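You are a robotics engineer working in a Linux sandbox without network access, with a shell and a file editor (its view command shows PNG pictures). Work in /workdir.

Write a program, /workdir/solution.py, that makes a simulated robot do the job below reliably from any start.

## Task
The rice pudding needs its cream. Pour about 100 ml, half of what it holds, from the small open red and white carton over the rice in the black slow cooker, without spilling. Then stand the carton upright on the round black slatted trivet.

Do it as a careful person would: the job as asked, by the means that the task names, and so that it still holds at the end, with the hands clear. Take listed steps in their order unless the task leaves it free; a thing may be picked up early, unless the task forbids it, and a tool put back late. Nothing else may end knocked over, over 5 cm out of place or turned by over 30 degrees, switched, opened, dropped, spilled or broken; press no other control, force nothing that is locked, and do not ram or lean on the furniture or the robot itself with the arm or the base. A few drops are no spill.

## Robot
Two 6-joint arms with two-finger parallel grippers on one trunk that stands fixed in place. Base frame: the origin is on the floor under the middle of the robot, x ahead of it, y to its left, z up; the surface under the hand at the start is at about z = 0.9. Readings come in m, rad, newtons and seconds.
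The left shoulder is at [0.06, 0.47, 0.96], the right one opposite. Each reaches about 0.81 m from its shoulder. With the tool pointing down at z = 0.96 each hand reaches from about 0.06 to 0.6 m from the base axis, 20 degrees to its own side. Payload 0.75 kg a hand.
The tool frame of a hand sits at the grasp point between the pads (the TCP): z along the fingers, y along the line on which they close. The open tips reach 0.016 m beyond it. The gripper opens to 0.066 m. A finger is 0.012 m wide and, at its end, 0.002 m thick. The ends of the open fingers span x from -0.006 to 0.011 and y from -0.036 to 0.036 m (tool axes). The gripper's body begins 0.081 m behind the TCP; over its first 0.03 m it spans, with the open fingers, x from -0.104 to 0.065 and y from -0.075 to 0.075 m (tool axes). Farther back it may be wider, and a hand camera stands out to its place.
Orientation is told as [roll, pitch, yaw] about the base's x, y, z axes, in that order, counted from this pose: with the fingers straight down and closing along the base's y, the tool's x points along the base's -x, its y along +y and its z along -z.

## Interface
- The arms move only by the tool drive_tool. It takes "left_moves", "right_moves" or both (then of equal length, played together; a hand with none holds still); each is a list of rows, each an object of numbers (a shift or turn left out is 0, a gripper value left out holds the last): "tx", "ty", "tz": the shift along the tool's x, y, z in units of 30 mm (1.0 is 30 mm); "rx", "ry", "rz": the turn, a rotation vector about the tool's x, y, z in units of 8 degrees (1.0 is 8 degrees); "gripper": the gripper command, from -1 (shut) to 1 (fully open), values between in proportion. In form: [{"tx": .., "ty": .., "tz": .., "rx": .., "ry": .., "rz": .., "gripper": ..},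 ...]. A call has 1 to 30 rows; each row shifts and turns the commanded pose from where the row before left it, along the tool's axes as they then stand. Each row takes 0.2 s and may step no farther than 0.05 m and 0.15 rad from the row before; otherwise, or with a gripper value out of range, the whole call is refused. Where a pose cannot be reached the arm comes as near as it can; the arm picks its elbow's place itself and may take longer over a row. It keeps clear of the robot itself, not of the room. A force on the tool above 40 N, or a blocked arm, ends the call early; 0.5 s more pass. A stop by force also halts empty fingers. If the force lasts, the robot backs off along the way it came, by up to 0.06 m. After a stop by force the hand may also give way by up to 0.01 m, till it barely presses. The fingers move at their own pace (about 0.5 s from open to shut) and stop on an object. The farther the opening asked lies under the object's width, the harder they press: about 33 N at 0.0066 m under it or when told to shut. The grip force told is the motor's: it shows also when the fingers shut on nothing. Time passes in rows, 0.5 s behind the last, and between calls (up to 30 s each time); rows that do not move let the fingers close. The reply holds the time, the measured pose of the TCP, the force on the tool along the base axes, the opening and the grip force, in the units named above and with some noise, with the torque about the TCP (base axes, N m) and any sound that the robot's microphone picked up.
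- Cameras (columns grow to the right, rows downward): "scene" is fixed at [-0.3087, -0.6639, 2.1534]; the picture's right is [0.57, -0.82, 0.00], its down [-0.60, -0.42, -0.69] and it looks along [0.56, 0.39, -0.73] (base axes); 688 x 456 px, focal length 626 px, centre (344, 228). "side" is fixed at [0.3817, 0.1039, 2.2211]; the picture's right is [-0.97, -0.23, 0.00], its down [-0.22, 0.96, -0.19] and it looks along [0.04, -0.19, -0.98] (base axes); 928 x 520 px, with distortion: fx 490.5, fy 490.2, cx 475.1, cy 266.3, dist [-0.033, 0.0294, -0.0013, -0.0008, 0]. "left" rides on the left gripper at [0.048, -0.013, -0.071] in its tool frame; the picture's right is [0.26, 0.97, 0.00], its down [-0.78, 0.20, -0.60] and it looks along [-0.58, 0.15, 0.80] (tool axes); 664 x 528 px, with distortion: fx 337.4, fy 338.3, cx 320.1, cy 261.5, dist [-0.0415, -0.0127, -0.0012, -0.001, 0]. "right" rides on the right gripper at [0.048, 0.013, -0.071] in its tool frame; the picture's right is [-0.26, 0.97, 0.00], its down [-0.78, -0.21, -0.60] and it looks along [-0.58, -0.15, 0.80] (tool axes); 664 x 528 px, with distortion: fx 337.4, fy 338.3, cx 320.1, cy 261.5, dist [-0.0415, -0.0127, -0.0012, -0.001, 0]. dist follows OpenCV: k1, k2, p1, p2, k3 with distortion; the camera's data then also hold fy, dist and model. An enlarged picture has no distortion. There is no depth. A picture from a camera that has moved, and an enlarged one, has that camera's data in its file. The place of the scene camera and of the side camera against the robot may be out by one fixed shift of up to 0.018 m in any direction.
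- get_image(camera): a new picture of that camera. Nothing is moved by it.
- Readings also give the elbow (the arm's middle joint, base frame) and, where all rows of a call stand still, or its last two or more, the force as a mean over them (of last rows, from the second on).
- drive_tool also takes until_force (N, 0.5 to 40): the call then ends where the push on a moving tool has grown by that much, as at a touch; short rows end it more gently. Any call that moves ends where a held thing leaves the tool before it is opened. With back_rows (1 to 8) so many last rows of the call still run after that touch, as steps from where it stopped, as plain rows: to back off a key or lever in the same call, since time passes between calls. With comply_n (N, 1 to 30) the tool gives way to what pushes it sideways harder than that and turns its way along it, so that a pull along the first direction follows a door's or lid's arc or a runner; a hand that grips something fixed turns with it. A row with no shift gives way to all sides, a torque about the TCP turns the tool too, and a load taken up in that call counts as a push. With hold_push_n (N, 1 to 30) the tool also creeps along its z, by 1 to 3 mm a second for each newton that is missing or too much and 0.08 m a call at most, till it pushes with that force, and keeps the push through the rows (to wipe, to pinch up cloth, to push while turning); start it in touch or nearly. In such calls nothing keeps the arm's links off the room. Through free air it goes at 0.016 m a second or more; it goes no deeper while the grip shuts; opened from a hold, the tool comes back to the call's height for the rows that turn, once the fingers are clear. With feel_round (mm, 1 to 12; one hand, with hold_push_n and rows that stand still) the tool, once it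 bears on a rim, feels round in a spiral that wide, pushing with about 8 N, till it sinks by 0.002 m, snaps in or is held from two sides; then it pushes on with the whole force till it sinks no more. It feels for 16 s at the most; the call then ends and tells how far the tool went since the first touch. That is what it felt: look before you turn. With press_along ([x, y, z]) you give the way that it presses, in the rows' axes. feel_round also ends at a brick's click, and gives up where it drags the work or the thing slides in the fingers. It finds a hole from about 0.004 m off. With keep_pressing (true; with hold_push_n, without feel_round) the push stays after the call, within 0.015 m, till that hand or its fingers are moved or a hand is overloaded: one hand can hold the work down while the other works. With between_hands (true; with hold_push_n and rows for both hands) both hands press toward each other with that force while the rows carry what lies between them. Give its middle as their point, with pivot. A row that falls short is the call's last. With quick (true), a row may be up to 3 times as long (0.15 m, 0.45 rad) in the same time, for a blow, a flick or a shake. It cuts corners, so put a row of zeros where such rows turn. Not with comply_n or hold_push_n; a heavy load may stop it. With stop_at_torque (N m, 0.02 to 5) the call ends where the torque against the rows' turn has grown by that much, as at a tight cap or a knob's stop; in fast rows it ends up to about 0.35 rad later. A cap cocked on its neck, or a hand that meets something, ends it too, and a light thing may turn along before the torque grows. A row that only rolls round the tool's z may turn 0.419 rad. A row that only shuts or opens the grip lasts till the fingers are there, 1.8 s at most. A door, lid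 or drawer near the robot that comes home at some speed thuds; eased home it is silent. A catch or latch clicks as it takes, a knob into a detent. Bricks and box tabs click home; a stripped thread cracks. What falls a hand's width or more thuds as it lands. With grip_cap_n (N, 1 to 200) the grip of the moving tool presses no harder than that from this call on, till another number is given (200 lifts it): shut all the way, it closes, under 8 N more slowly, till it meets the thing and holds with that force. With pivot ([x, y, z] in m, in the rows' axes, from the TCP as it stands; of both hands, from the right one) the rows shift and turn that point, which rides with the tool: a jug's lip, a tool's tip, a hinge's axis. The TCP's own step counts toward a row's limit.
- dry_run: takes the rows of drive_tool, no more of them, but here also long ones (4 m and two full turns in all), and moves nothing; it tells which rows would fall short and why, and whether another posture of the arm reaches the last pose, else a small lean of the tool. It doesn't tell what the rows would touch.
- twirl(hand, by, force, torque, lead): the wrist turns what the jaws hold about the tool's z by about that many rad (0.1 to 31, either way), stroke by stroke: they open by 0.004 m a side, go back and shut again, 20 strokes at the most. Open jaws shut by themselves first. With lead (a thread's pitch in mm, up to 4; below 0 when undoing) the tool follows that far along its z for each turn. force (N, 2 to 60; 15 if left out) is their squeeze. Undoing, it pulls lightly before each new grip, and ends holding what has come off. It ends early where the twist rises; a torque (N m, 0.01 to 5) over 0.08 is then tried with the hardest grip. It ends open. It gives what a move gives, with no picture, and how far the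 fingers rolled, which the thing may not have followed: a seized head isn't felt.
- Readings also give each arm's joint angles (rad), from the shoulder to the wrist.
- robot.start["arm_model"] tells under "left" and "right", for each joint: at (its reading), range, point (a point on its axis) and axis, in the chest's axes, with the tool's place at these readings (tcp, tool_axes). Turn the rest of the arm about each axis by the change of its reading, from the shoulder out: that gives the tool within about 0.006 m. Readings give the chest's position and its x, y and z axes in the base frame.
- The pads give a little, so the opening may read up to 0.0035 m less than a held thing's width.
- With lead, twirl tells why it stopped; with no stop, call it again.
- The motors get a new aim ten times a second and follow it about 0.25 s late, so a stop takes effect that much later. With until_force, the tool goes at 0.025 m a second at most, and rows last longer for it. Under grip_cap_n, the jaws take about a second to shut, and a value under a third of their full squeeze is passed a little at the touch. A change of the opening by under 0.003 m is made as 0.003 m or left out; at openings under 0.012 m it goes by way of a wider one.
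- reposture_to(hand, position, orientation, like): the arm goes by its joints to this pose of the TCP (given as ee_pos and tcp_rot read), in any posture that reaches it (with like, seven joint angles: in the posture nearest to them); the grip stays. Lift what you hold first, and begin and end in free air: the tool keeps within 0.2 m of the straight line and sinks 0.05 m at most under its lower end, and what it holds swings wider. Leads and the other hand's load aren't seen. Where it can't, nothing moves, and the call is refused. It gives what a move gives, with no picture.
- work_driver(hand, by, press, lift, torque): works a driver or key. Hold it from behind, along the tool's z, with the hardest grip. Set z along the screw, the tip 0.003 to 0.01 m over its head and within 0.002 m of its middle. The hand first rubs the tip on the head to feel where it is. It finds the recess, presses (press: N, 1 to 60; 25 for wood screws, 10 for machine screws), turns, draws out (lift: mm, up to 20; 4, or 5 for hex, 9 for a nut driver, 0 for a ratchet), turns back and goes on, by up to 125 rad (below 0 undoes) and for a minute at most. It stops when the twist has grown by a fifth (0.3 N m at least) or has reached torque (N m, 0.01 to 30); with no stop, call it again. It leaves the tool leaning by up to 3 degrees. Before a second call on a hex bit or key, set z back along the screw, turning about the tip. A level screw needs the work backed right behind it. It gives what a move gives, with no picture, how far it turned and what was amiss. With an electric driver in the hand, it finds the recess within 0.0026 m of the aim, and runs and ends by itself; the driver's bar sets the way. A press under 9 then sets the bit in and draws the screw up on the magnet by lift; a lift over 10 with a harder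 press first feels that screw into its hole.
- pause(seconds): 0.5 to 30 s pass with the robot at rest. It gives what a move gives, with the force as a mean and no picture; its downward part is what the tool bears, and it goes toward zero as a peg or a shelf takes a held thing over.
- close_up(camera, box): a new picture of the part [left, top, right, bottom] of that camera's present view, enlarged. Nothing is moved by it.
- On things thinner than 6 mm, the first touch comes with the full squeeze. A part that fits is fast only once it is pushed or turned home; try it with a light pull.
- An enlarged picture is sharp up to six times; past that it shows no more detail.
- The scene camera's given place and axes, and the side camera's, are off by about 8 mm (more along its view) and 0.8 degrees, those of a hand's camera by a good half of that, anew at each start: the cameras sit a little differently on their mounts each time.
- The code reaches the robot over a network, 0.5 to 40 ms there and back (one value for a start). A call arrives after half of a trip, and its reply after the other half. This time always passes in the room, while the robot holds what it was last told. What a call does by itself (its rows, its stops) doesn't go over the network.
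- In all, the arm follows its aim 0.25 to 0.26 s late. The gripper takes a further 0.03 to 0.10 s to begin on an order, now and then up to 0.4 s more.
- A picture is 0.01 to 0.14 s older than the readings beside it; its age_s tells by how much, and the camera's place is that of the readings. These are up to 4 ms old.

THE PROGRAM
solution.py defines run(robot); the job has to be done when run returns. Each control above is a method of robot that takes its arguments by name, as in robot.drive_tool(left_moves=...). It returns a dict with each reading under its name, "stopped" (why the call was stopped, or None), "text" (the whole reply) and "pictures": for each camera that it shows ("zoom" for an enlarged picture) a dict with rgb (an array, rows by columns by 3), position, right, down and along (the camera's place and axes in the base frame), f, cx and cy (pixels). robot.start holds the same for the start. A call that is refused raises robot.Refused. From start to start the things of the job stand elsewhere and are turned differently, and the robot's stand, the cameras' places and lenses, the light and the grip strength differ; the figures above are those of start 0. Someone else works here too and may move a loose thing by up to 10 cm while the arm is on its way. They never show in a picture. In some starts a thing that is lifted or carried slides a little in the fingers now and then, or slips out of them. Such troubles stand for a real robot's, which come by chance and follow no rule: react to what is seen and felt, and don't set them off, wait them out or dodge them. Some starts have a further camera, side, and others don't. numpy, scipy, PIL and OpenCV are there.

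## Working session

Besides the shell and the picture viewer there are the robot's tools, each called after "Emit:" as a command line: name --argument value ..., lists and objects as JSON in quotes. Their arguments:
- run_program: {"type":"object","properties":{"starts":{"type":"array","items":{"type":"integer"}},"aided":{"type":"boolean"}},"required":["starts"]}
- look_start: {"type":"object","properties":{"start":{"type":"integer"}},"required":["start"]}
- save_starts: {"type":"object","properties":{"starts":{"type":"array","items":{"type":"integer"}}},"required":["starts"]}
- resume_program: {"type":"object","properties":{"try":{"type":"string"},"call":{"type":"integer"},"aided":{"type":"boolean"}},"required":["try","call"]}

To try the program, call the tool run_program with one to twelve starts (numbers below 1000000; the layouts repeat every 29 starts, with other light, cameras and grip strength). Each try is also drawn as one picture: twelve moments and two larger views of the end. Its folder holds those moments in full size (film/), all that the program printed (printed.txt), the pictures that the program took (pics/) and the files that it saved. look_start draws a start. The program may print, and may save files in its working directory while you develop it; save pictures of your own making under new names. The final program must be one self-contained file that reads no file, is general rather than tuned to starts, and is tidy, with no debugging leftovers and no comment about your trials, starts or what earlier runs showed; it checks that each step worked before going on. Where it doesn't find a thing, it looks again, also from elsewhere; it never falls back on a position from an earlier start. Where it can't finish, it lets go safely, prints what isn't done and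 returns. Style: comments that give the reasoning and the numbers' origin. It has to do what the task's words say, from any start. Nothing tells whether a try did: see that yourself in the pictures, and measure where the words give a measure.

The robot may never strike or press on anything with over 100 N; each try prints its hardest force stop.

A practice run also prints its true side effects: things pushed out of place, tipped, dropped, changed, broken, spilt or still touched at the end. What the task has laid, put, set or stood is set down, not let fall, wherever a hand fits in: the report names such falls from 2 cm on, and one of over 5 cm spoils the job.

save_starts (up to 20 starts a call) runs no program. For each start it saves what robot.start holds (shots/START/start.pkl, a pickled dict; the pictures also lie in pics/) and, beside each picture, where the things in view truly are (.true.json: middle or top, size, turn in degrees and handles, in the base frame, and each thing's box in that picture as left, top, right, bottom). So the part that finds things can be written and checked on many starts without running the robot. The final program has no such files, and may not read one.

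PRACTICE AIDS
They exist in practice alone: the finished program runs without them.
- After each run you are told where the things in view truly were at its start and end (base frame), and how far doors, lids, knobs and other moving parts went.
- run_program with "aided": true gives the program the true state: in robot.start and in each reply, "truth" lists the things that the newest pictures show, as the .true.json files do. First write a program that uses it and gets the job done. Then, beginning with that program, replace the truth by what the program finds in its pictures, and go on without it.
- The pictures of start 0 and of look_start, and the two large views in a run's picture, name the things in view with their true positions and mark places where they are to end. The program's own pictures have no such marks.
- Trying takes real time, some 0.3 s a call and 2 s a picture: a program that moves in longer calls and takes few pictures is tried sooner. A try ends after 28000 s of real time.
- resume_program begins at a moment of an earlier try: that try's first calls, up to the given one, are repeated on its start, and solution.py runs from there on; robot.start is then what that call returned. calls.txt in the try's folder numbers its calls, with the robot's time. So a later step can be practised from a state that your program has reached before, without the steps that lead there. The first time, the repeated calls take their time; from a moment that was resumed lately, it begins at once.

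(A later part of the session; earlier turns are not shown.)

```bash
cd /workdir && sed -n 420,760p solution.py
```

```text
        self.robot, self.side, self.reading = robot, side, robot.start
        model = robot.start["arm_model"][side]
        chest = frame(robot.start["chest position"], np.array(robot.start["chest axes"]).T)
        self.rest, self.limits, points, axes = (np.array(model[key])[self.JOINTS]
                                                for key in ("at", "range", "point", "axis"))
        self.points, self.axes = carried(chest, points), unit(axes @ chest[:3, :3].T)
        self.tool = chest @ frame(model["tcp"], np.array(model["tool_axes"]).T)
        self.offsets, self.camera_shift = np.zeros(6), np.zeros(3)
        self.lead, self.turning = self.SAG, np.zeros(6)
        self.goal, self.sent = self.joints(), self.read_pose()
        self.sightings, self.finger_views = [], []
        self.held = None  # the carton's pose in the tool frame
        self.taken_from = None  # where it stood, and which way the fingers pointed
        self.note_fingers(robot.start["pictures"][side])

    def read(self, name):
        return self.reading[f"{self.side}_{name}"]

    def joints(self):
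        return np.array(self.read("joint angles"))[self.JOINTS]

    def read_pose(self):
        return frame(self.read("ee_pos"), Rotation.from_euler("xyz", self.read("tcp_rot")).as_matrix() * [-1, 1, -1])

    def chain(self, angles):
        """The tool's pose and Jacobian at these joint angles."""
        moved, points, axes = np.eye(4), [], []
        for point, axis, rotation in zip(self.points, self.axes, turn(self.axes * (angles - self.rest)[:, None])):
            points.append(carried(moved, point))
            axes.append(moved[:3, :3] @ axis)
            moved = moved @ frame(point - rotation @ point, rotation)
        pose = moved @ self.tool
        return pose, np.c_[np.cross(axes, pose[:3, 3] - points), axes].T

    def true_pose(self, readings):
        return self.chain(readings + self.offsets)[0]

    def pose(self):
        return self.true_pose(self.joints())

    def carton(self):
        return self.pose() @ self.held

    def reaches(self, place):
        return apart(place, self.points[0]) < 0.8

    def solve(self, pose, readings):
        """The joint readings, near the given ones, at which the tool truly has this pose."""
        for _ in range(100):
            now, jacobian = self.chain(readings + self.offsets)
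            miss = np.r_[pose[:3, 3] - now[:3, 3], turn_vector(pose @ np.linalg.inv(now))]
            if np.linalg.norm(miss) < 1e-4:
                return readings
            step = np.linalg.solve(jacobian.T @ jacobian + 1e-4 * np.eye(6), jacobian.T @ miss)
            readings = np.clip(readings + step * min(1, 0.3 / np.abs(step).max()), *self.limits.T)
        raise Trouble(f"the {self.side} hand cannot reach {pose[:3, 3].round(2)}")

    def drive(self, path):
        """Send a path of joint readings as rows, each a step in the axes of the pose before it."""
        for first in range(0, len(path), 30):
            rows, goal, sent = [], self.goal, self.sent
            for readings in path[first:first + 30]:
                # A joint that turns round takes up its friction over three rows or more.
                self.turning = np.clip(self.turning + np.clip((readings - goal) / 0.005, -0.7, 0.7), -1, 1)
                pose = self.chain(readings + self.lead + self.FRICTION * self.turning)[0]
                step = np.linalg.inv(sent) @ pose
                numbers = np.r_[step[:3, 3] / 0.03, turn_vector(step) / np.radians(8)]
                rows.append(dict(zip(("tx", "ty", "tz", "rx", "ry", "rz"), numbers.tolist())))
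                goal, sent = readings, pose
            self.reading = self.robot.drive_tool(**{f"{self.side}_moves": rows})
            self.goal, self.sent = goal, sent
            if self.reading["stopped"]:  # the robot then commands the pose that it stopped in
                self.goal, self.sent, self.lead = self.joints(), self.read_pose(), self.SAG
                raise Trouble(f"the {self.side} arm stopped: {self.reading['stopped']}")

    def move(self, *poses, speed=0.15, spin=25.0):
        """Go straight through the poses, easing in and out, at no more than speed (m/s) and spin (deg/s)."""
        poses = [self.true_pose(self.goal), *poses]
        legs = [(b[:3, 3] - a[:3, 3], turn_vector(b @ np.linalg.inv(a))) for a, b in zip(poses, poses[1:])]
        times = np.cumsum([0] + [max(np.linalg.norm(shift) / speed, np.degrees(np.linalg.norm(rotation)) / spin, 0.01)
                                 for shift, rotation in legs])
        path = [self.goal]
        for share in np.interp(eased(times[-1]) * times[-1], times, np.arange(len(times))):
            i = min(int(share), len(legs) - 1)
            shift, rotation = (part * (share - i) for part in legs[i])
            path.append(self.solve(frame(poses[i][:3, 3] + shift, turn(rotation) @ poses[i][:3, :3]), path[-1]))
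        if np.abs(np.diff(path, axis=0)).max() > 0.5:
            raise Trouble(f"the {self.side} wrist would flip on its way")
        self.drive(path[1:])

    def swing(self, pose):
        """Go by the joints to a pose with the camera on top.

        That is half a turn of the last joint from its middle, so only just within its range. The
        seeds bend the wrist to the left, which takes some of the turn off that joint.
        """
        seed = {"right": [0.3, 0, 1.6, 0.8, 1.0, 2.2], "left": [1.2, 0, 1.6, -1.0, 1.2, -2.0]}[self.side]
        change = self.solve(pose, np.array(seed)) - self.goal
        # No row may exceed 0.05 m or 0.15 rad, at 0.2 s a row; some room is left for the lead.
        rates = np.array([self.chain(self.goal + s * change)[1] @ change for s in np.linspace(0, 1, 9)])
        seconds = (np.linalg.norm(rates.reshape(-1, 2, 3), axis=2) / [0.18, 0.6]).max()
        self.drive(self.goal + np.outer(eased(seconds), change))

    def allow_for_lag(self):
        """Let the next moves lead by what the joints still trail, as they do under a load."""
        self.lead = np.clip(self.lead + 0.8 * (self.goal - self.joints()), -0.04, 0.04)

    def grip(self, command, **options):
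        self.reading = self.robot.drive_tool(**{f"{self.side}_moves": [{"gripper": command}] + [{}] * 3}, **options)

    def let_go(self):
        self.grip(1)
        self.held, self.lead = None, self.SAG

    def snap(self):
        """A picture, with the joint readings that belong to it."""
        picture = self.robot.get_image(camera=self.side)["pictures"][self.side]
        if self.held is None and len(self.finger_views) < 4:
            self.note_fingers(picture)
        return picture, self.joints()

    def view(self, shot):
        picture, readings = shot
        as_read = self.chain(readings)[0]
        return View(picture, self.true_pose(readings) @ frame(self.camera_shift) @ np.linalg.inv(as_read))

    def note_fingers(self, picture):
        """Place the camera against the fingers: they clear the carton by only 4.5 mm a side."""
        self.finger_views.append(View(picture, np.linalg.inv(self.read_pose())))
        self.camera_shift = fit_fingers(self.finger_views, self.read("grip_width"))

    def learn_offsets(self, readings, carton, level):
        """Take in a sighting of the standing carton, and return its pose with the offsets improved.

        In every sighting it must stand upright on its level, and in the same place as in the one
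        before. The robust loss lets the last rule go where somebody has moved it.
        """
        in_tool = np.linalg.inv(self.true_pose(readings)) @ carton
        self.sightings.append((readings, in_tool, level))
        likely = np.radians([1.0, 1.0, 1.0, 3.0, 2.0, 3.0])  # the wrist has the most play

        def misfit(offsets):
            poses = [self.chain(q + offsets)[0] @ seen for q, seen, _ in self.sightings]
            terms = [offsets / likely / 2]
            terms += [np.r_[pose[:2, 2] / 0.015, (pose[2, 3] - z) / 0.003]
                      for pose, (_, _, z) in zip(poses, self.sightings)]
            terms += [np.r_[(carried(a, UP * TOP) - carried(b, UP * TOP))[:2] / 0.003,
                            np.sin(2 * turn_vector(a @ np.linalg.inv(b))[2]) / 0.06] for a, b in zip(poses, poses[1:])]
            return np.concatenate(terms)

        self.offsets = least_squares(misfit, self.offsets, loss="cauchy", x_scale=0.01).x
        return self.true_pose(readings) @ in_tool


def eased(seconds):
    """Shares of a way for rows of 0.2 s, starting and ending softly. The fastest row is as fast
    as an even pace over `seconds` would be."""
    t = np.linspace(0, 1, max(int(np.ceil(1.3 * seconds / 0.2)), 3) + 1)
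    pace = np.minimum(np.minimum(t[1:] + t[:-1], 2 - t[1:] - t[:-1]) / 0.44, 1)
    return np.cumsum(pace) / pace.sum()


# ------------------------------------------------------------------------------------- looking

MIDDLE, REACH = np.array([0.5, 0.0, COUNTER]), 0.6  # the part of the counter that the arms reach
LOOKOUTS = {"right": (-0.1, -0.3, 0.05), "left": (0.2, 0.0, 0.4)}  # y of three looks that cover an arm's part


def fixed_views(robot):
    for camera in ("scene", "side"):
        if camera in robot.start["pictures"]:
            yield View(robot.get_image(camera=camera)["pictures"][camera])


def look_down_at(arm, place):
    """Bring a place into view just beyond the fingertips, from above all that stands on the counter
    (the spoon's handle, at 1.15, is the highest)."""
    ahead = upright(np.r_[place[:2], 1.23], heading(place - arm.points[0]) + 12)
    arm.swing(ahead @ hand([-0.2, 0, 0], 0, 36, 15))


def search(arm, finder):
    """Every place within reach that `finder` makes out: first in the fixed cameras, then in the hand's."""
    def views():
        yield from fixed_views(arm.robot)
        for y in LOOKOUTS[arm.side]:
            look_down_at(arm, np.array([0.4, y, COUNTER]))
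            yield arm.view(arm.snap())

    places = (finder(view, MIDDLE, REACH) for view in views())
    return (place for place in places if place is not None and arm.reaches(place))


def locate_rice(arm):
    """A shot of the rice, and its place. The cooker's wall often hides it from the fixed cameras, so
    the hand looks along the back of the counter; a find counts when a second look, aimed at it, agrees."""
    for y in (-0.4, -0.6, -0.2, 0.0):
        place = np.array([0.72, y, RICE_LEVEL])
        look_down_at(arm, place)
        first = find_rice(arm.view(arm.snap()), place, 0.3)
        if first is not None and arm.reaches(first):
            look_down_at(arm, first)
            shot = arm.snap()
            second = find_rice(arm.view(shot), first, 0.05)
            if second is not None and apart(first, second) < 0.04:
                return shot, second
    raise Trouble("the rice in the slow cooker was not found")


def locate_trivet(arm):
    for place in search(arm, find_trivet):
        return place
    raise Trouble("the trivet was not found")


def sight_carton(arm, expected):
    """The pose of the standing carton within 0.15 m of the expected one, on the same level, or None."""
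    shot = arm.snap()
    view = arm.view(shot)
    level = TRIVET_TOP if expected[2, 3] > (COUNTER + TRIVET_TOP) / 2 else COUNTER
    foot = find_carton(view, np.r_[expected[:2, 3], level], 0.15)
    fits = [fit_carton(view, expected, slack=0.006)]
    if foot is not None:
        fits += [fit_carton(view, upright(foot, yaw)) for yaw in range(0, 180, 30)]
    carton, quality = max(fits, key=lambda fit: fit[1])
    if quality < 0.42 or tilt(carton) > 15:  # a true fit has 0.5 to 0.7
        return None
    return arm.learn_offsets(shot[1], carton, level)


def locate_carton(arm, places):
    """The carton's pose, from a close look at the first of these places that proves right."""
    for foot in places:
        look_down_at(arm, foot)
        carton = sight_carton(arm, upright(foot))
        if carton is not None:
            return carton
    raise Trouble("the carton was not found standing within reach")


# -------------------------------------------------------------------------- taking and setting

# Tool poses against the carton, on the way in to the grip. The grip is as low, and the tool as
# level, as the bracket under the gripper allows: it then clears the counter by 25 mm. At the last
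# stop before it, the tips are 15 mm short of the carton.
WAY_IN = [hand([-0.16, 0, 0.26], 0, 38), hand([-0.10, 0, 0.16], 0, 22), hand([-0.058, 0, 0.11], 0, 22)]
GRIP = hand([0, 0, 0.091], 0, 22)
GRIP_FORCE = 18  # N; holds the 2 N carton on its side without denting it
CARRY_LEVEL = TRIVET_TOP + 0.022  # of the carton's foot


def facing(carton, azimuth):
    """The carton's pose, turned by quarters so that its x points most nearly along azimuth."""
    return carton @ upright(0, 90 * round((azimuth - heading(carton[:3, 0])) / 90))


def rise(arm):
    """Draw the hand back a little and up, clear of all that stands on the counter."""
    pose = arm.pose()
    if pose[2, 3] < 1.14:
        back = frame(-0.05 * unit(pose[:3, 2] * [1, 1, 0]) + 0.02 * UP) @ pose
        arm.move(back, frame(np.r_[back[:2, 3], 1.16], pose[:3, :3]), speed=0.08)


def line_up(arm, carton):
    """Come in stop by stop, looking anew at each, since somebody may move the carton meanwhile.
    Returns its pose once the open fingers are squarely before it."""
    stop = 0
    for _ in range(12):
        # With the camera on top, the last joint allows the quarter turn left of the arm's own bearing.
        azimuth = heading(carton[:3, 3] - arm.points[0]) + 49
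        if stop == 0:
            arm.swing(facing(carton, azimuth) @ WAY_IN[0])
        else:
            arm.move(facing(carton, azimuth) @ WAY_IN[stop], speed=0.1)
        before, carton = carton, sight_carton(arm, carton)
        if carton is None:
            raise Trouble("the carton is no longer where it was")
        if apart(before[:3, 3], carton[:3, 3]) > 0.025:
            rise(arm)
            stop = 0
            continue
        miss = np.linalg.inv(facing(carton, azimuth) @ WAY_IN[stop]) @ arm.pose()
        if stop:
            arm.allow_for_lag()
        if stop == 2 and abs(miss[1, 3]) < 0.003 and abs(turn_vector(miss)[0]) < np.radians(2.5):
            return carton
        stop = min(stop + 1, 2)
    raise Trouble(f"the {arm.side} hand could not line up with the carton")


def check_hold(arm, fresh=False):
    """See that the carton is in the fingers, and how it sits in them: a fresh grip may have moved it
    any way, and later it may slide. Returns the view."""
    if arm.read("grip_width") < 0.045:  # it reads 0.054 on the carton
        arm.held = None
        raise Trouble(f"the carton is not in the {arm.side} hand")
    view, tool = arm.view(arm.snap()), arm.pose()
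    if fresh:
        carton, quality = fit_carton(view, tool @ arm.held, slack=0.004)
        if quality > 0.35:
            arm.held = np.linalg.inv(tool) @ carton
    arm.held = follow_slide(view, tool, arm.held)
    return view


def check_grip(arm):
    """As check_hold, but the grip must also still be good to go on with. Slid down by 15 mm, the
    carton hangs by the top 15 mm of its walls, and its first drops would land on a finger."""
    view = check_hold(arm)
    slide = np.linalg.inv(arm.held) - GRIP
    if np.linalg.norm(slide[:3, 3]) > 0.015 or abs(slide[2, 2]) > np.radians(15):
        raise Trouble(f"the carton has slid in the {arm.side} hand")
    return view


def standing(arm, foot, azimuth):
    """The tool pose that has the held carton upright on `foot`, with the fingers along azimuth.

    Pitched less than 14 degrees, the gripper's bracket would come within 10 mm of the counter.
    Should the carton have turned that far in the fingers, it leans by the rest and rights itself.
    """
    face = np.linalg.inv(arm.held)
    face = upright(0, -heading(face[:3, 2])) @ face
    lean = max(np.radians(14) + np.arcsin(face[2, 2]), 0)
    return upright(foot, azimuth) @ frame(0, turn([0, lean, 0])) @ face


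def pick_up(arm, carton):
    """Grip the carton and lift it to the carrying level."""
    carton = line_up(arm, carton)
    azimuth = heading(arm.pose()[:3, 2])
    arm.move(facing(carton, azimuth) @ GRIP, speed=0.04)
    arm.grip(-1, grip_cap_n=GRIP_FORCE)
    arm.held, arm.taken_from = np.linalg.inv(arm.pose()) @ carton, (carton[:3, 3], azimuth)
    check_hold(arm, fresh=True)
    for _ in range(2):  # the second move makes up for the sag under the new load
        arm.move(standing(arm, np.r_[carton[:2, 3], CARRY_LEVEL], azimuth), speed=0.04)
        check_grip(arm)
        arm.allow_for_lag()
```

```bash
cd /workdir && sed -n 760,1044p solution.py
```

```text
def set_down(arm, foot, azimuth):
    """Lower the carton onto `foot` from just above, let go and draw back. Returns its pose."""
    check_hold(arm)
    # Aiming 4 mm too deep at last covers the error in height; the soft joints make that a light push.
    for height, speed in ((0.018, 0.04), (0.006, 0.04), (-0.004, 0.015)):
        if arm.carton()[2, 3] > foot[2] + height:
            arm.move(standing(arm, foot + UP * height, azimuth), speed=speed)
            check_hold(arm)
            above = arm.carton()[2, 3] - foot[2]
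            if above > height + 0.012:  # in free air the joints stop up to 9 mm short
                raise Trouble("something is under the carton")
            if above > 0.003:  # not where it stands already
                arm.allow_for_lag()
    carton = arm.carton()
    arm.let_go()
    carton = upright(np.r_[carton[:2, 3], foot[2]], heading(carton[:3, 0]))
    face = facing(carton, azimuth)
    arm.move(face @ WAY_IN[2], speed=0.05)
    arm.move(face @ WAY_IN[1], face @ WAY_IN[0])
    return carton


def make_safe(arm):
    """Stand a held carton back where it came from, and leave the hand open and up in free air."""
    if arm.held is None:
        if arm.read("grip_width") < 0.06:
            arm.let_go()
        return rise(arm)
    foot, azimuth = arm.taken_from
    check_hold(arm)
    if apart(arm.carton()[:3, 3], foot) > 0.02:
        # First up and toward the robot: the taller things all stand further back.
        clear = frame([-0.04, 0, 0.025]) @ arm.pose()
        level = max((clear @ arm.held)[2, 3], CARRY_LEVEL)
        arm.move(clear, *(standing(arm, np.r_[foot[:2], z], azimuth) for z in (level, CARRY_LEVEL)), speed=0.08)
    set_down(arm, foot, azimuth)


# ------------------------------------------------------------------------------------- pouring

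DRY_TILT = 60  # a carton filled to four fifths would just begin to run here
PORTION = 11.8  # degrees from the first stream until 100 ml are out; measured, 8.5 ml a degree

# The way in over the cooker: how far short of and left of the pouring place, the height, the
# azimuth against the arm's bearing, the pitch and the roll. The carton's lowest corner clears the
# rim (1.085) by 25 mm. The tool ends nearly level and a little to the right, which keeps the elbow
# bent: stretched, the arm takes its own friction for a collision.
WAY_OVER = [(0.26, 0.03, 1.21, 15, 22, 15), (0.14, 0.02, 1.21, 2, 18, 40),
            (0.07, 0.01, 1.195, -6, 13, 55), (0.0, 0.0, 1.18, -10, 10, DRY_TILT)]


def pouring_way(arm, rice):
    """Tool poses from before the cooker to the one that pours. The stream falls about 0.025 m
    beyond the lip, and is aimed at the near half of the rice."""
    bearing = heading(rice - arm.points[0])
    outward = upright(0, bearing)
    landing = rice + carried(outward, np.array([-0.035, 0, 0]))
    throw = carried(hand(0, bearing + WAY_OVER[-1][3], WAY_OVER[-1][4], 88) @ arm.held, UP * (SPOUT_TOP + 0.025))
    slid_down = max(np.linalg.inv(arm.held)[2, 3] - GRIP[2, 3], 0)
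    place = np.r_[(landing - throw)[:2], slid_down]
    return [hand(place + carried(outward, np.array([-short, left, z])), bearing + azimuth, pitch, roll)
            for short, left, z, azimuth, pitch, roll in WAY_OVER]


def roll_to(arm, wanted, rate=12):
    """Tip the carton to this tilt with the last joint alone; the others would stick and slip."""
    roll = np.zeros(6)
    for _ in range(4):
        roll[5] -= np.radians(wanted - tilt(arm.true_pose(arm.goal + roll) @ arm.held))
    arm.drive(arm.goal + np.outer(eased(abs(np.degrees(roll[5])) / rate), roll))


def tip_till_it_runs(arm):
    """The tilt at which the cream begins to run, which depends on how full the carton is.

    Single drops cover up to 14 mm2 under the lip and a stream 30 or more. Only what was dark in the
    last dry picture counts, so nothing light behind the crock's rim can pass for cream.
    """
    roll_to(arm, 72, rate=5)  # with 200 ml it runs at 82
    dry, began = below_lip(check_grip(arm), arm.carton()), None
    for angle in range(73, 96):  # by 95, less than 100 ml can stay in
        roll_to(arm, angle)
        light = below_lip(check_hold(arm), arm.carton())
        if (light & ~dry).sum() * 0.5 ** 2 < 20:
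            dry, began = light, None
        elif began is None:
            began = angle
        else:
            return began
    raise Trouble("no cream was seen to run")


def tip_on(arm, end):
    """Go on to this tilt at about a degree a second, which keeps the stream thin, and let it run dry."""
    now = tilt(arm.carton())
    for angle in np.linspace(now, end, int(abs(end - now)) + 2)[1:]:
        roll_to(arm, angle)
        check_hold(arm)
    for _ in range(3):  # the stream dies down in 6 to 9 s
        arm.reading = arm.robot.pause(seconds=3)
        check_hold(arm)
        roll_to(arm, end)  # in case the carton has slid


# ------------------------------------------------------------------------------------- the job

HAND_OVER_X = 0.36  # 0.1 m in from the counter's edge


def hand_over_spot(trivet):
    """Where both arms reach the carton, and it stands 0.05 m clear of the trivet's rim."""
    return np.array([HAND_OVER_X, min(trivet[1] - 0.18, 0.0), COUNTER])


def place_on(trivet, handle):
    """Where on the trivet the carton goes.

    The trivet may overhang the counter's edge, and then tips under a load on the robot's side of its
    middle. So the aim is 0.01 m beyond that, and gives way only to clear the handle by 0.02 m.
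    """
    steps = np.arange(-0.036, 0.037, 0.002)
    places = trivet + grid(steps, steps, [0])
    ahead, aside, _ = np.moveaxis(handle[::5] - places[:, None], -1, 0)
    gap = np.hypot(np.maximum(ahead - TOP_HALF[1], 0), np.maximum(np.abs(aside) - 0.036, 0)).min(1, initial=0.02)
    return places[np.argmin(apart(places, trivet + [0.01, 0, 0]) - 5 * gap)]


class Job:
    """The two steps. Each can be begun anew after a mishap, with the hands empty."""

    def __init__(self, robot):
        self.right, self.left = Arm(robot, "right"), Arm(robot, "left")
        # A tilt leaves the same rest in the carton however often it is reached, so a pour that is
        # begun anew goes to the first one's tilt and lets out no second portion.
        self.last_tilt, self.poured = None, False
        self.trivet = self.handle = None
        # Where the right hand watches from: x, and how far right of the trivet. Each try takes the next.
        self.lookouts = itertools.cycle([(0.4, 0.33), (0.44, 0.31), (0.37, 0.35)])

    def pour(self):
        arm = self.right
        if self.poured:
            return
        shot, rice = locate_rice(arm)
        pick_up(arm, locate_carton(arm, search(arm, find_carton)))
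        rice = find_rice(arm.view(shot), rice, 0.06)  # the same picture, now that the arm's offsets are known
        if rice is None:
            raise Trouble("the rice was not found again")
        arm.move(frame(np.r_[arm.pose()[:2, 3], 1.13], arm.pose()[:3, :3]), pouring_way(arm, rice)[0])
        check_grip(arm)
        arm.allow_for_lag()
        way = pouring_way(arm, rice)
        try:
            arm.move(*way[1:3], speed=0.08, spin=15)
            if rice_share(check_grip(arm), rice) < 0.2:  # the carton and a finger hide up to half of it
                raise Trouble("the rice is not under the spout")
            arm.allow_for_lag()
            arm.move(pouring_way(arm, rice)[-1], speed=0.05, spin=10)
            if self.last_tilt is None:
                self.last_tilt = tip_till_it_runs(arm) + PORTION
            tip_on(arm, self.last_tilt)
            self.poured = True
        finally:
            if arm.held is not None and tilt(arm.carton()) > DRY_TILT + 2:
                roll_to(arm, DRY_TILT)
            reach = apart(arm.pose()[:3, 3], arm.points[0])
            back = [pose for pose in way[:0:-1] if apart(pose[:3, 3], arm.points[0]) < reach - 0.02] + way[:1]
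            arm.move(*(frame(UP * 0.01) @ pose for pose in back), speed=0.08, spin=15)

    def hand_over(self):
        """Stand the carton between the arms, turned so that each hand comes at a face. Returns its foot."""
        arm = self.right
        for _ in range(3):
            check_hold(arm)
            spot = hand_over_spot(self.trivet)
            azimuth = heading(spot - arm.points[0]) + 14
            arm.move(*(standing(arm, np.r_[spot[:2], z], azimuth) for z in (1.0, CARRY_LEVEL)))
            # The trivet may have been moved meanwhile; where the arm hides it, the touch must tell.
            now = (find_trivet(view, self.trivet, 0.15) for view in fixed_views(arm.robot))
            self.trivet = next((place for place in now if place is not None), self.trivet)
            if self.trivet[1] - spot[1] > 0.15:
                return set_down(arm, spot, azimuth)[:3, 3]
        raise Trouble("no free place was found to hand the carton over")

    def take_lookout(self):
        """Post the right hand where it sees the trivet and the handle, before the left one hides them."""
        x, aside = next(self.lookouts)
        lookout = np.array([x, min(self.trivet[1] - aside, -0.13), 1.23])
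        self.right.swing(hand(lookout, heading(self.trivet - lookout) - 6, 28, 15))
        view = self.right.view(self.right.snap())
        self.trivet = find_trivet(view, self.trivet, 0.15)
        if self.trivet is None:
            raise Trouble("the right hand's camera does not see the trivet")
        self.handle = find_handle(view, self.trivet, HAND_OVER_X + 0.08)

    def watch(self, carton):
        """The carton's foot as the right hand's camera sees it, and whether that saw the trivet as well.
        One picture gives the way between them to 3 mm. The carton's given height settles its distance."""
        view = self.right.view(self.right.snap())
        trivet = find_trivet(view, self.trivet, 0.15)
        if trivet is None:  # half hidden, it still counts if its rim is just where it was
            trivet = find_trivet(view, self.trivet, 0.0, least=0.05)
            trivet = trivet if trivet is not None and apart(trivet, self.trivet) < 0.008 else None
        if trivet is not None:
            self.trivet = trivet
        # The two arms disagree by up to 0.03 m.
        shifts = grid([-0.02, 0, 0.02], [-0.02, 0, 0.02], [0])
        seen, quality = best_fit(view, [frame(shift) @ carton for shift in shifts])
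        if quality < 0.42:
            raise Trouble("the right hand's camera does not see the carton")
        sight = carried(seen, UP * TOP / 2) - view.eye
        middle = view.eye + sight * (carton[2, 3] + TOP / 2 - view.eye[2]) / sight[2]
        return middle - carton[:3, 2] * TOP / 2, trivet is not None

    def carry_over(self):
        """Bring the carton over its place on the trivet, and return that place. Its own camera is blind
        behind the carton, so the left hand is guided by the right one's."""
        arm = self.left
        for _ in range(6):
            check_hold(arm)
            carton = arm.carton()
            seen, trivet_seen = self.watch(carton)
            goal = place_on(self.trivet, self.handle)
            to_left = (carton[:3, 3] - seen) * [1, 1, 0]
            if trivet_seen and apart(goal, seen) < 0.006:
                return goal + to_left
            way = [(goal, 0)]
            if apart(goal, seen) > 0.025:  # a longer way leads round the handle, on the robot's side
                lane = min(goal[0], seen[0], self.handle[:, 0].min(initial=1) - 0.07)
                way = [([lane, seen[1], 0], heading(arm.pose()[:3, 2])), ([lane, goal[1], 0], 0), (goal, 0)]
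            arm.move(*(standing(arm, np.r_[(place + to_left)[:2], CARRY_LEVEL], azimuth) for place, azimuth in way),
                     speed=0.08)
            arm.allow_for_lag()
        raise Trouble("the carton could not be brought over the trivet")

    def stand_on_trivet(self):
        right, left = self.right, self.left
        if self.trivet is None:
            self.trivet = locate_trivet(left)
        if right.held is None:  # begun anew: the carton may be anywhere
            foot = next(search(left, find_carton), None)
            if foot is None or foot[1] < hand_over_spot(self.trivet)[1] - 0.05:
                pick_up(right, locate_carton(right, search(right, find_carton)))
            elif apart(foot, self.trivet) < TRIVET_RADIUS:
                foot[2] = TRIVET_TOP
        if right.held is not None:
            foot = self.hand_over()
        self.take_lookout()
        pick_up(left, locate_carton(left, itertools.chain([foot], search(left, find_carton))))
        carton = sight_carton(left, set_down(left, self.carry_over(), 0))
        if carton is None or tilt(carton) > 3.5:  # a tipped trivet leans by 8 degrees
            raise Trouble("the carton does not stand upright")
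        foot, trivet_seen = self.watch(carton)
        if not trivet_seen or apart(foot, self.trivet) > 0.055:  # its foot would reach the rim
            raise Trouble("the carton was not seen standing well on the trivet")


def attempt(action, doing, robot):
    try:
        action()
        return True
    except (Trouble, robot.Refused) as trouble:
        print(f"While {doing}: {trouble}.")
        return False


def run(robot):
    job = Job(robot)
    steps = [(job.pour, "pouring the cream"), (job.stand_on_trivet, "standing the carton on the trivet")]

    def clear_hands():
        make_safe(job.left)
        make_safe(job.right)

    for _ in range(12):  # the two steps, and ten more tries: a slippery carton may need many
        if attempt(*steps[0], robot):
            steps.pop(0)
            if not steps:
                return print("Done.")
        elif not any(attempt(clear_hands, "clearing the hands", robot) for _ in range(4)):
            break
    attempt(clear_hands, "clearing the hands", robot)
    print("Not done: " + " and ".join(name for _, name in steps) + ".")
```

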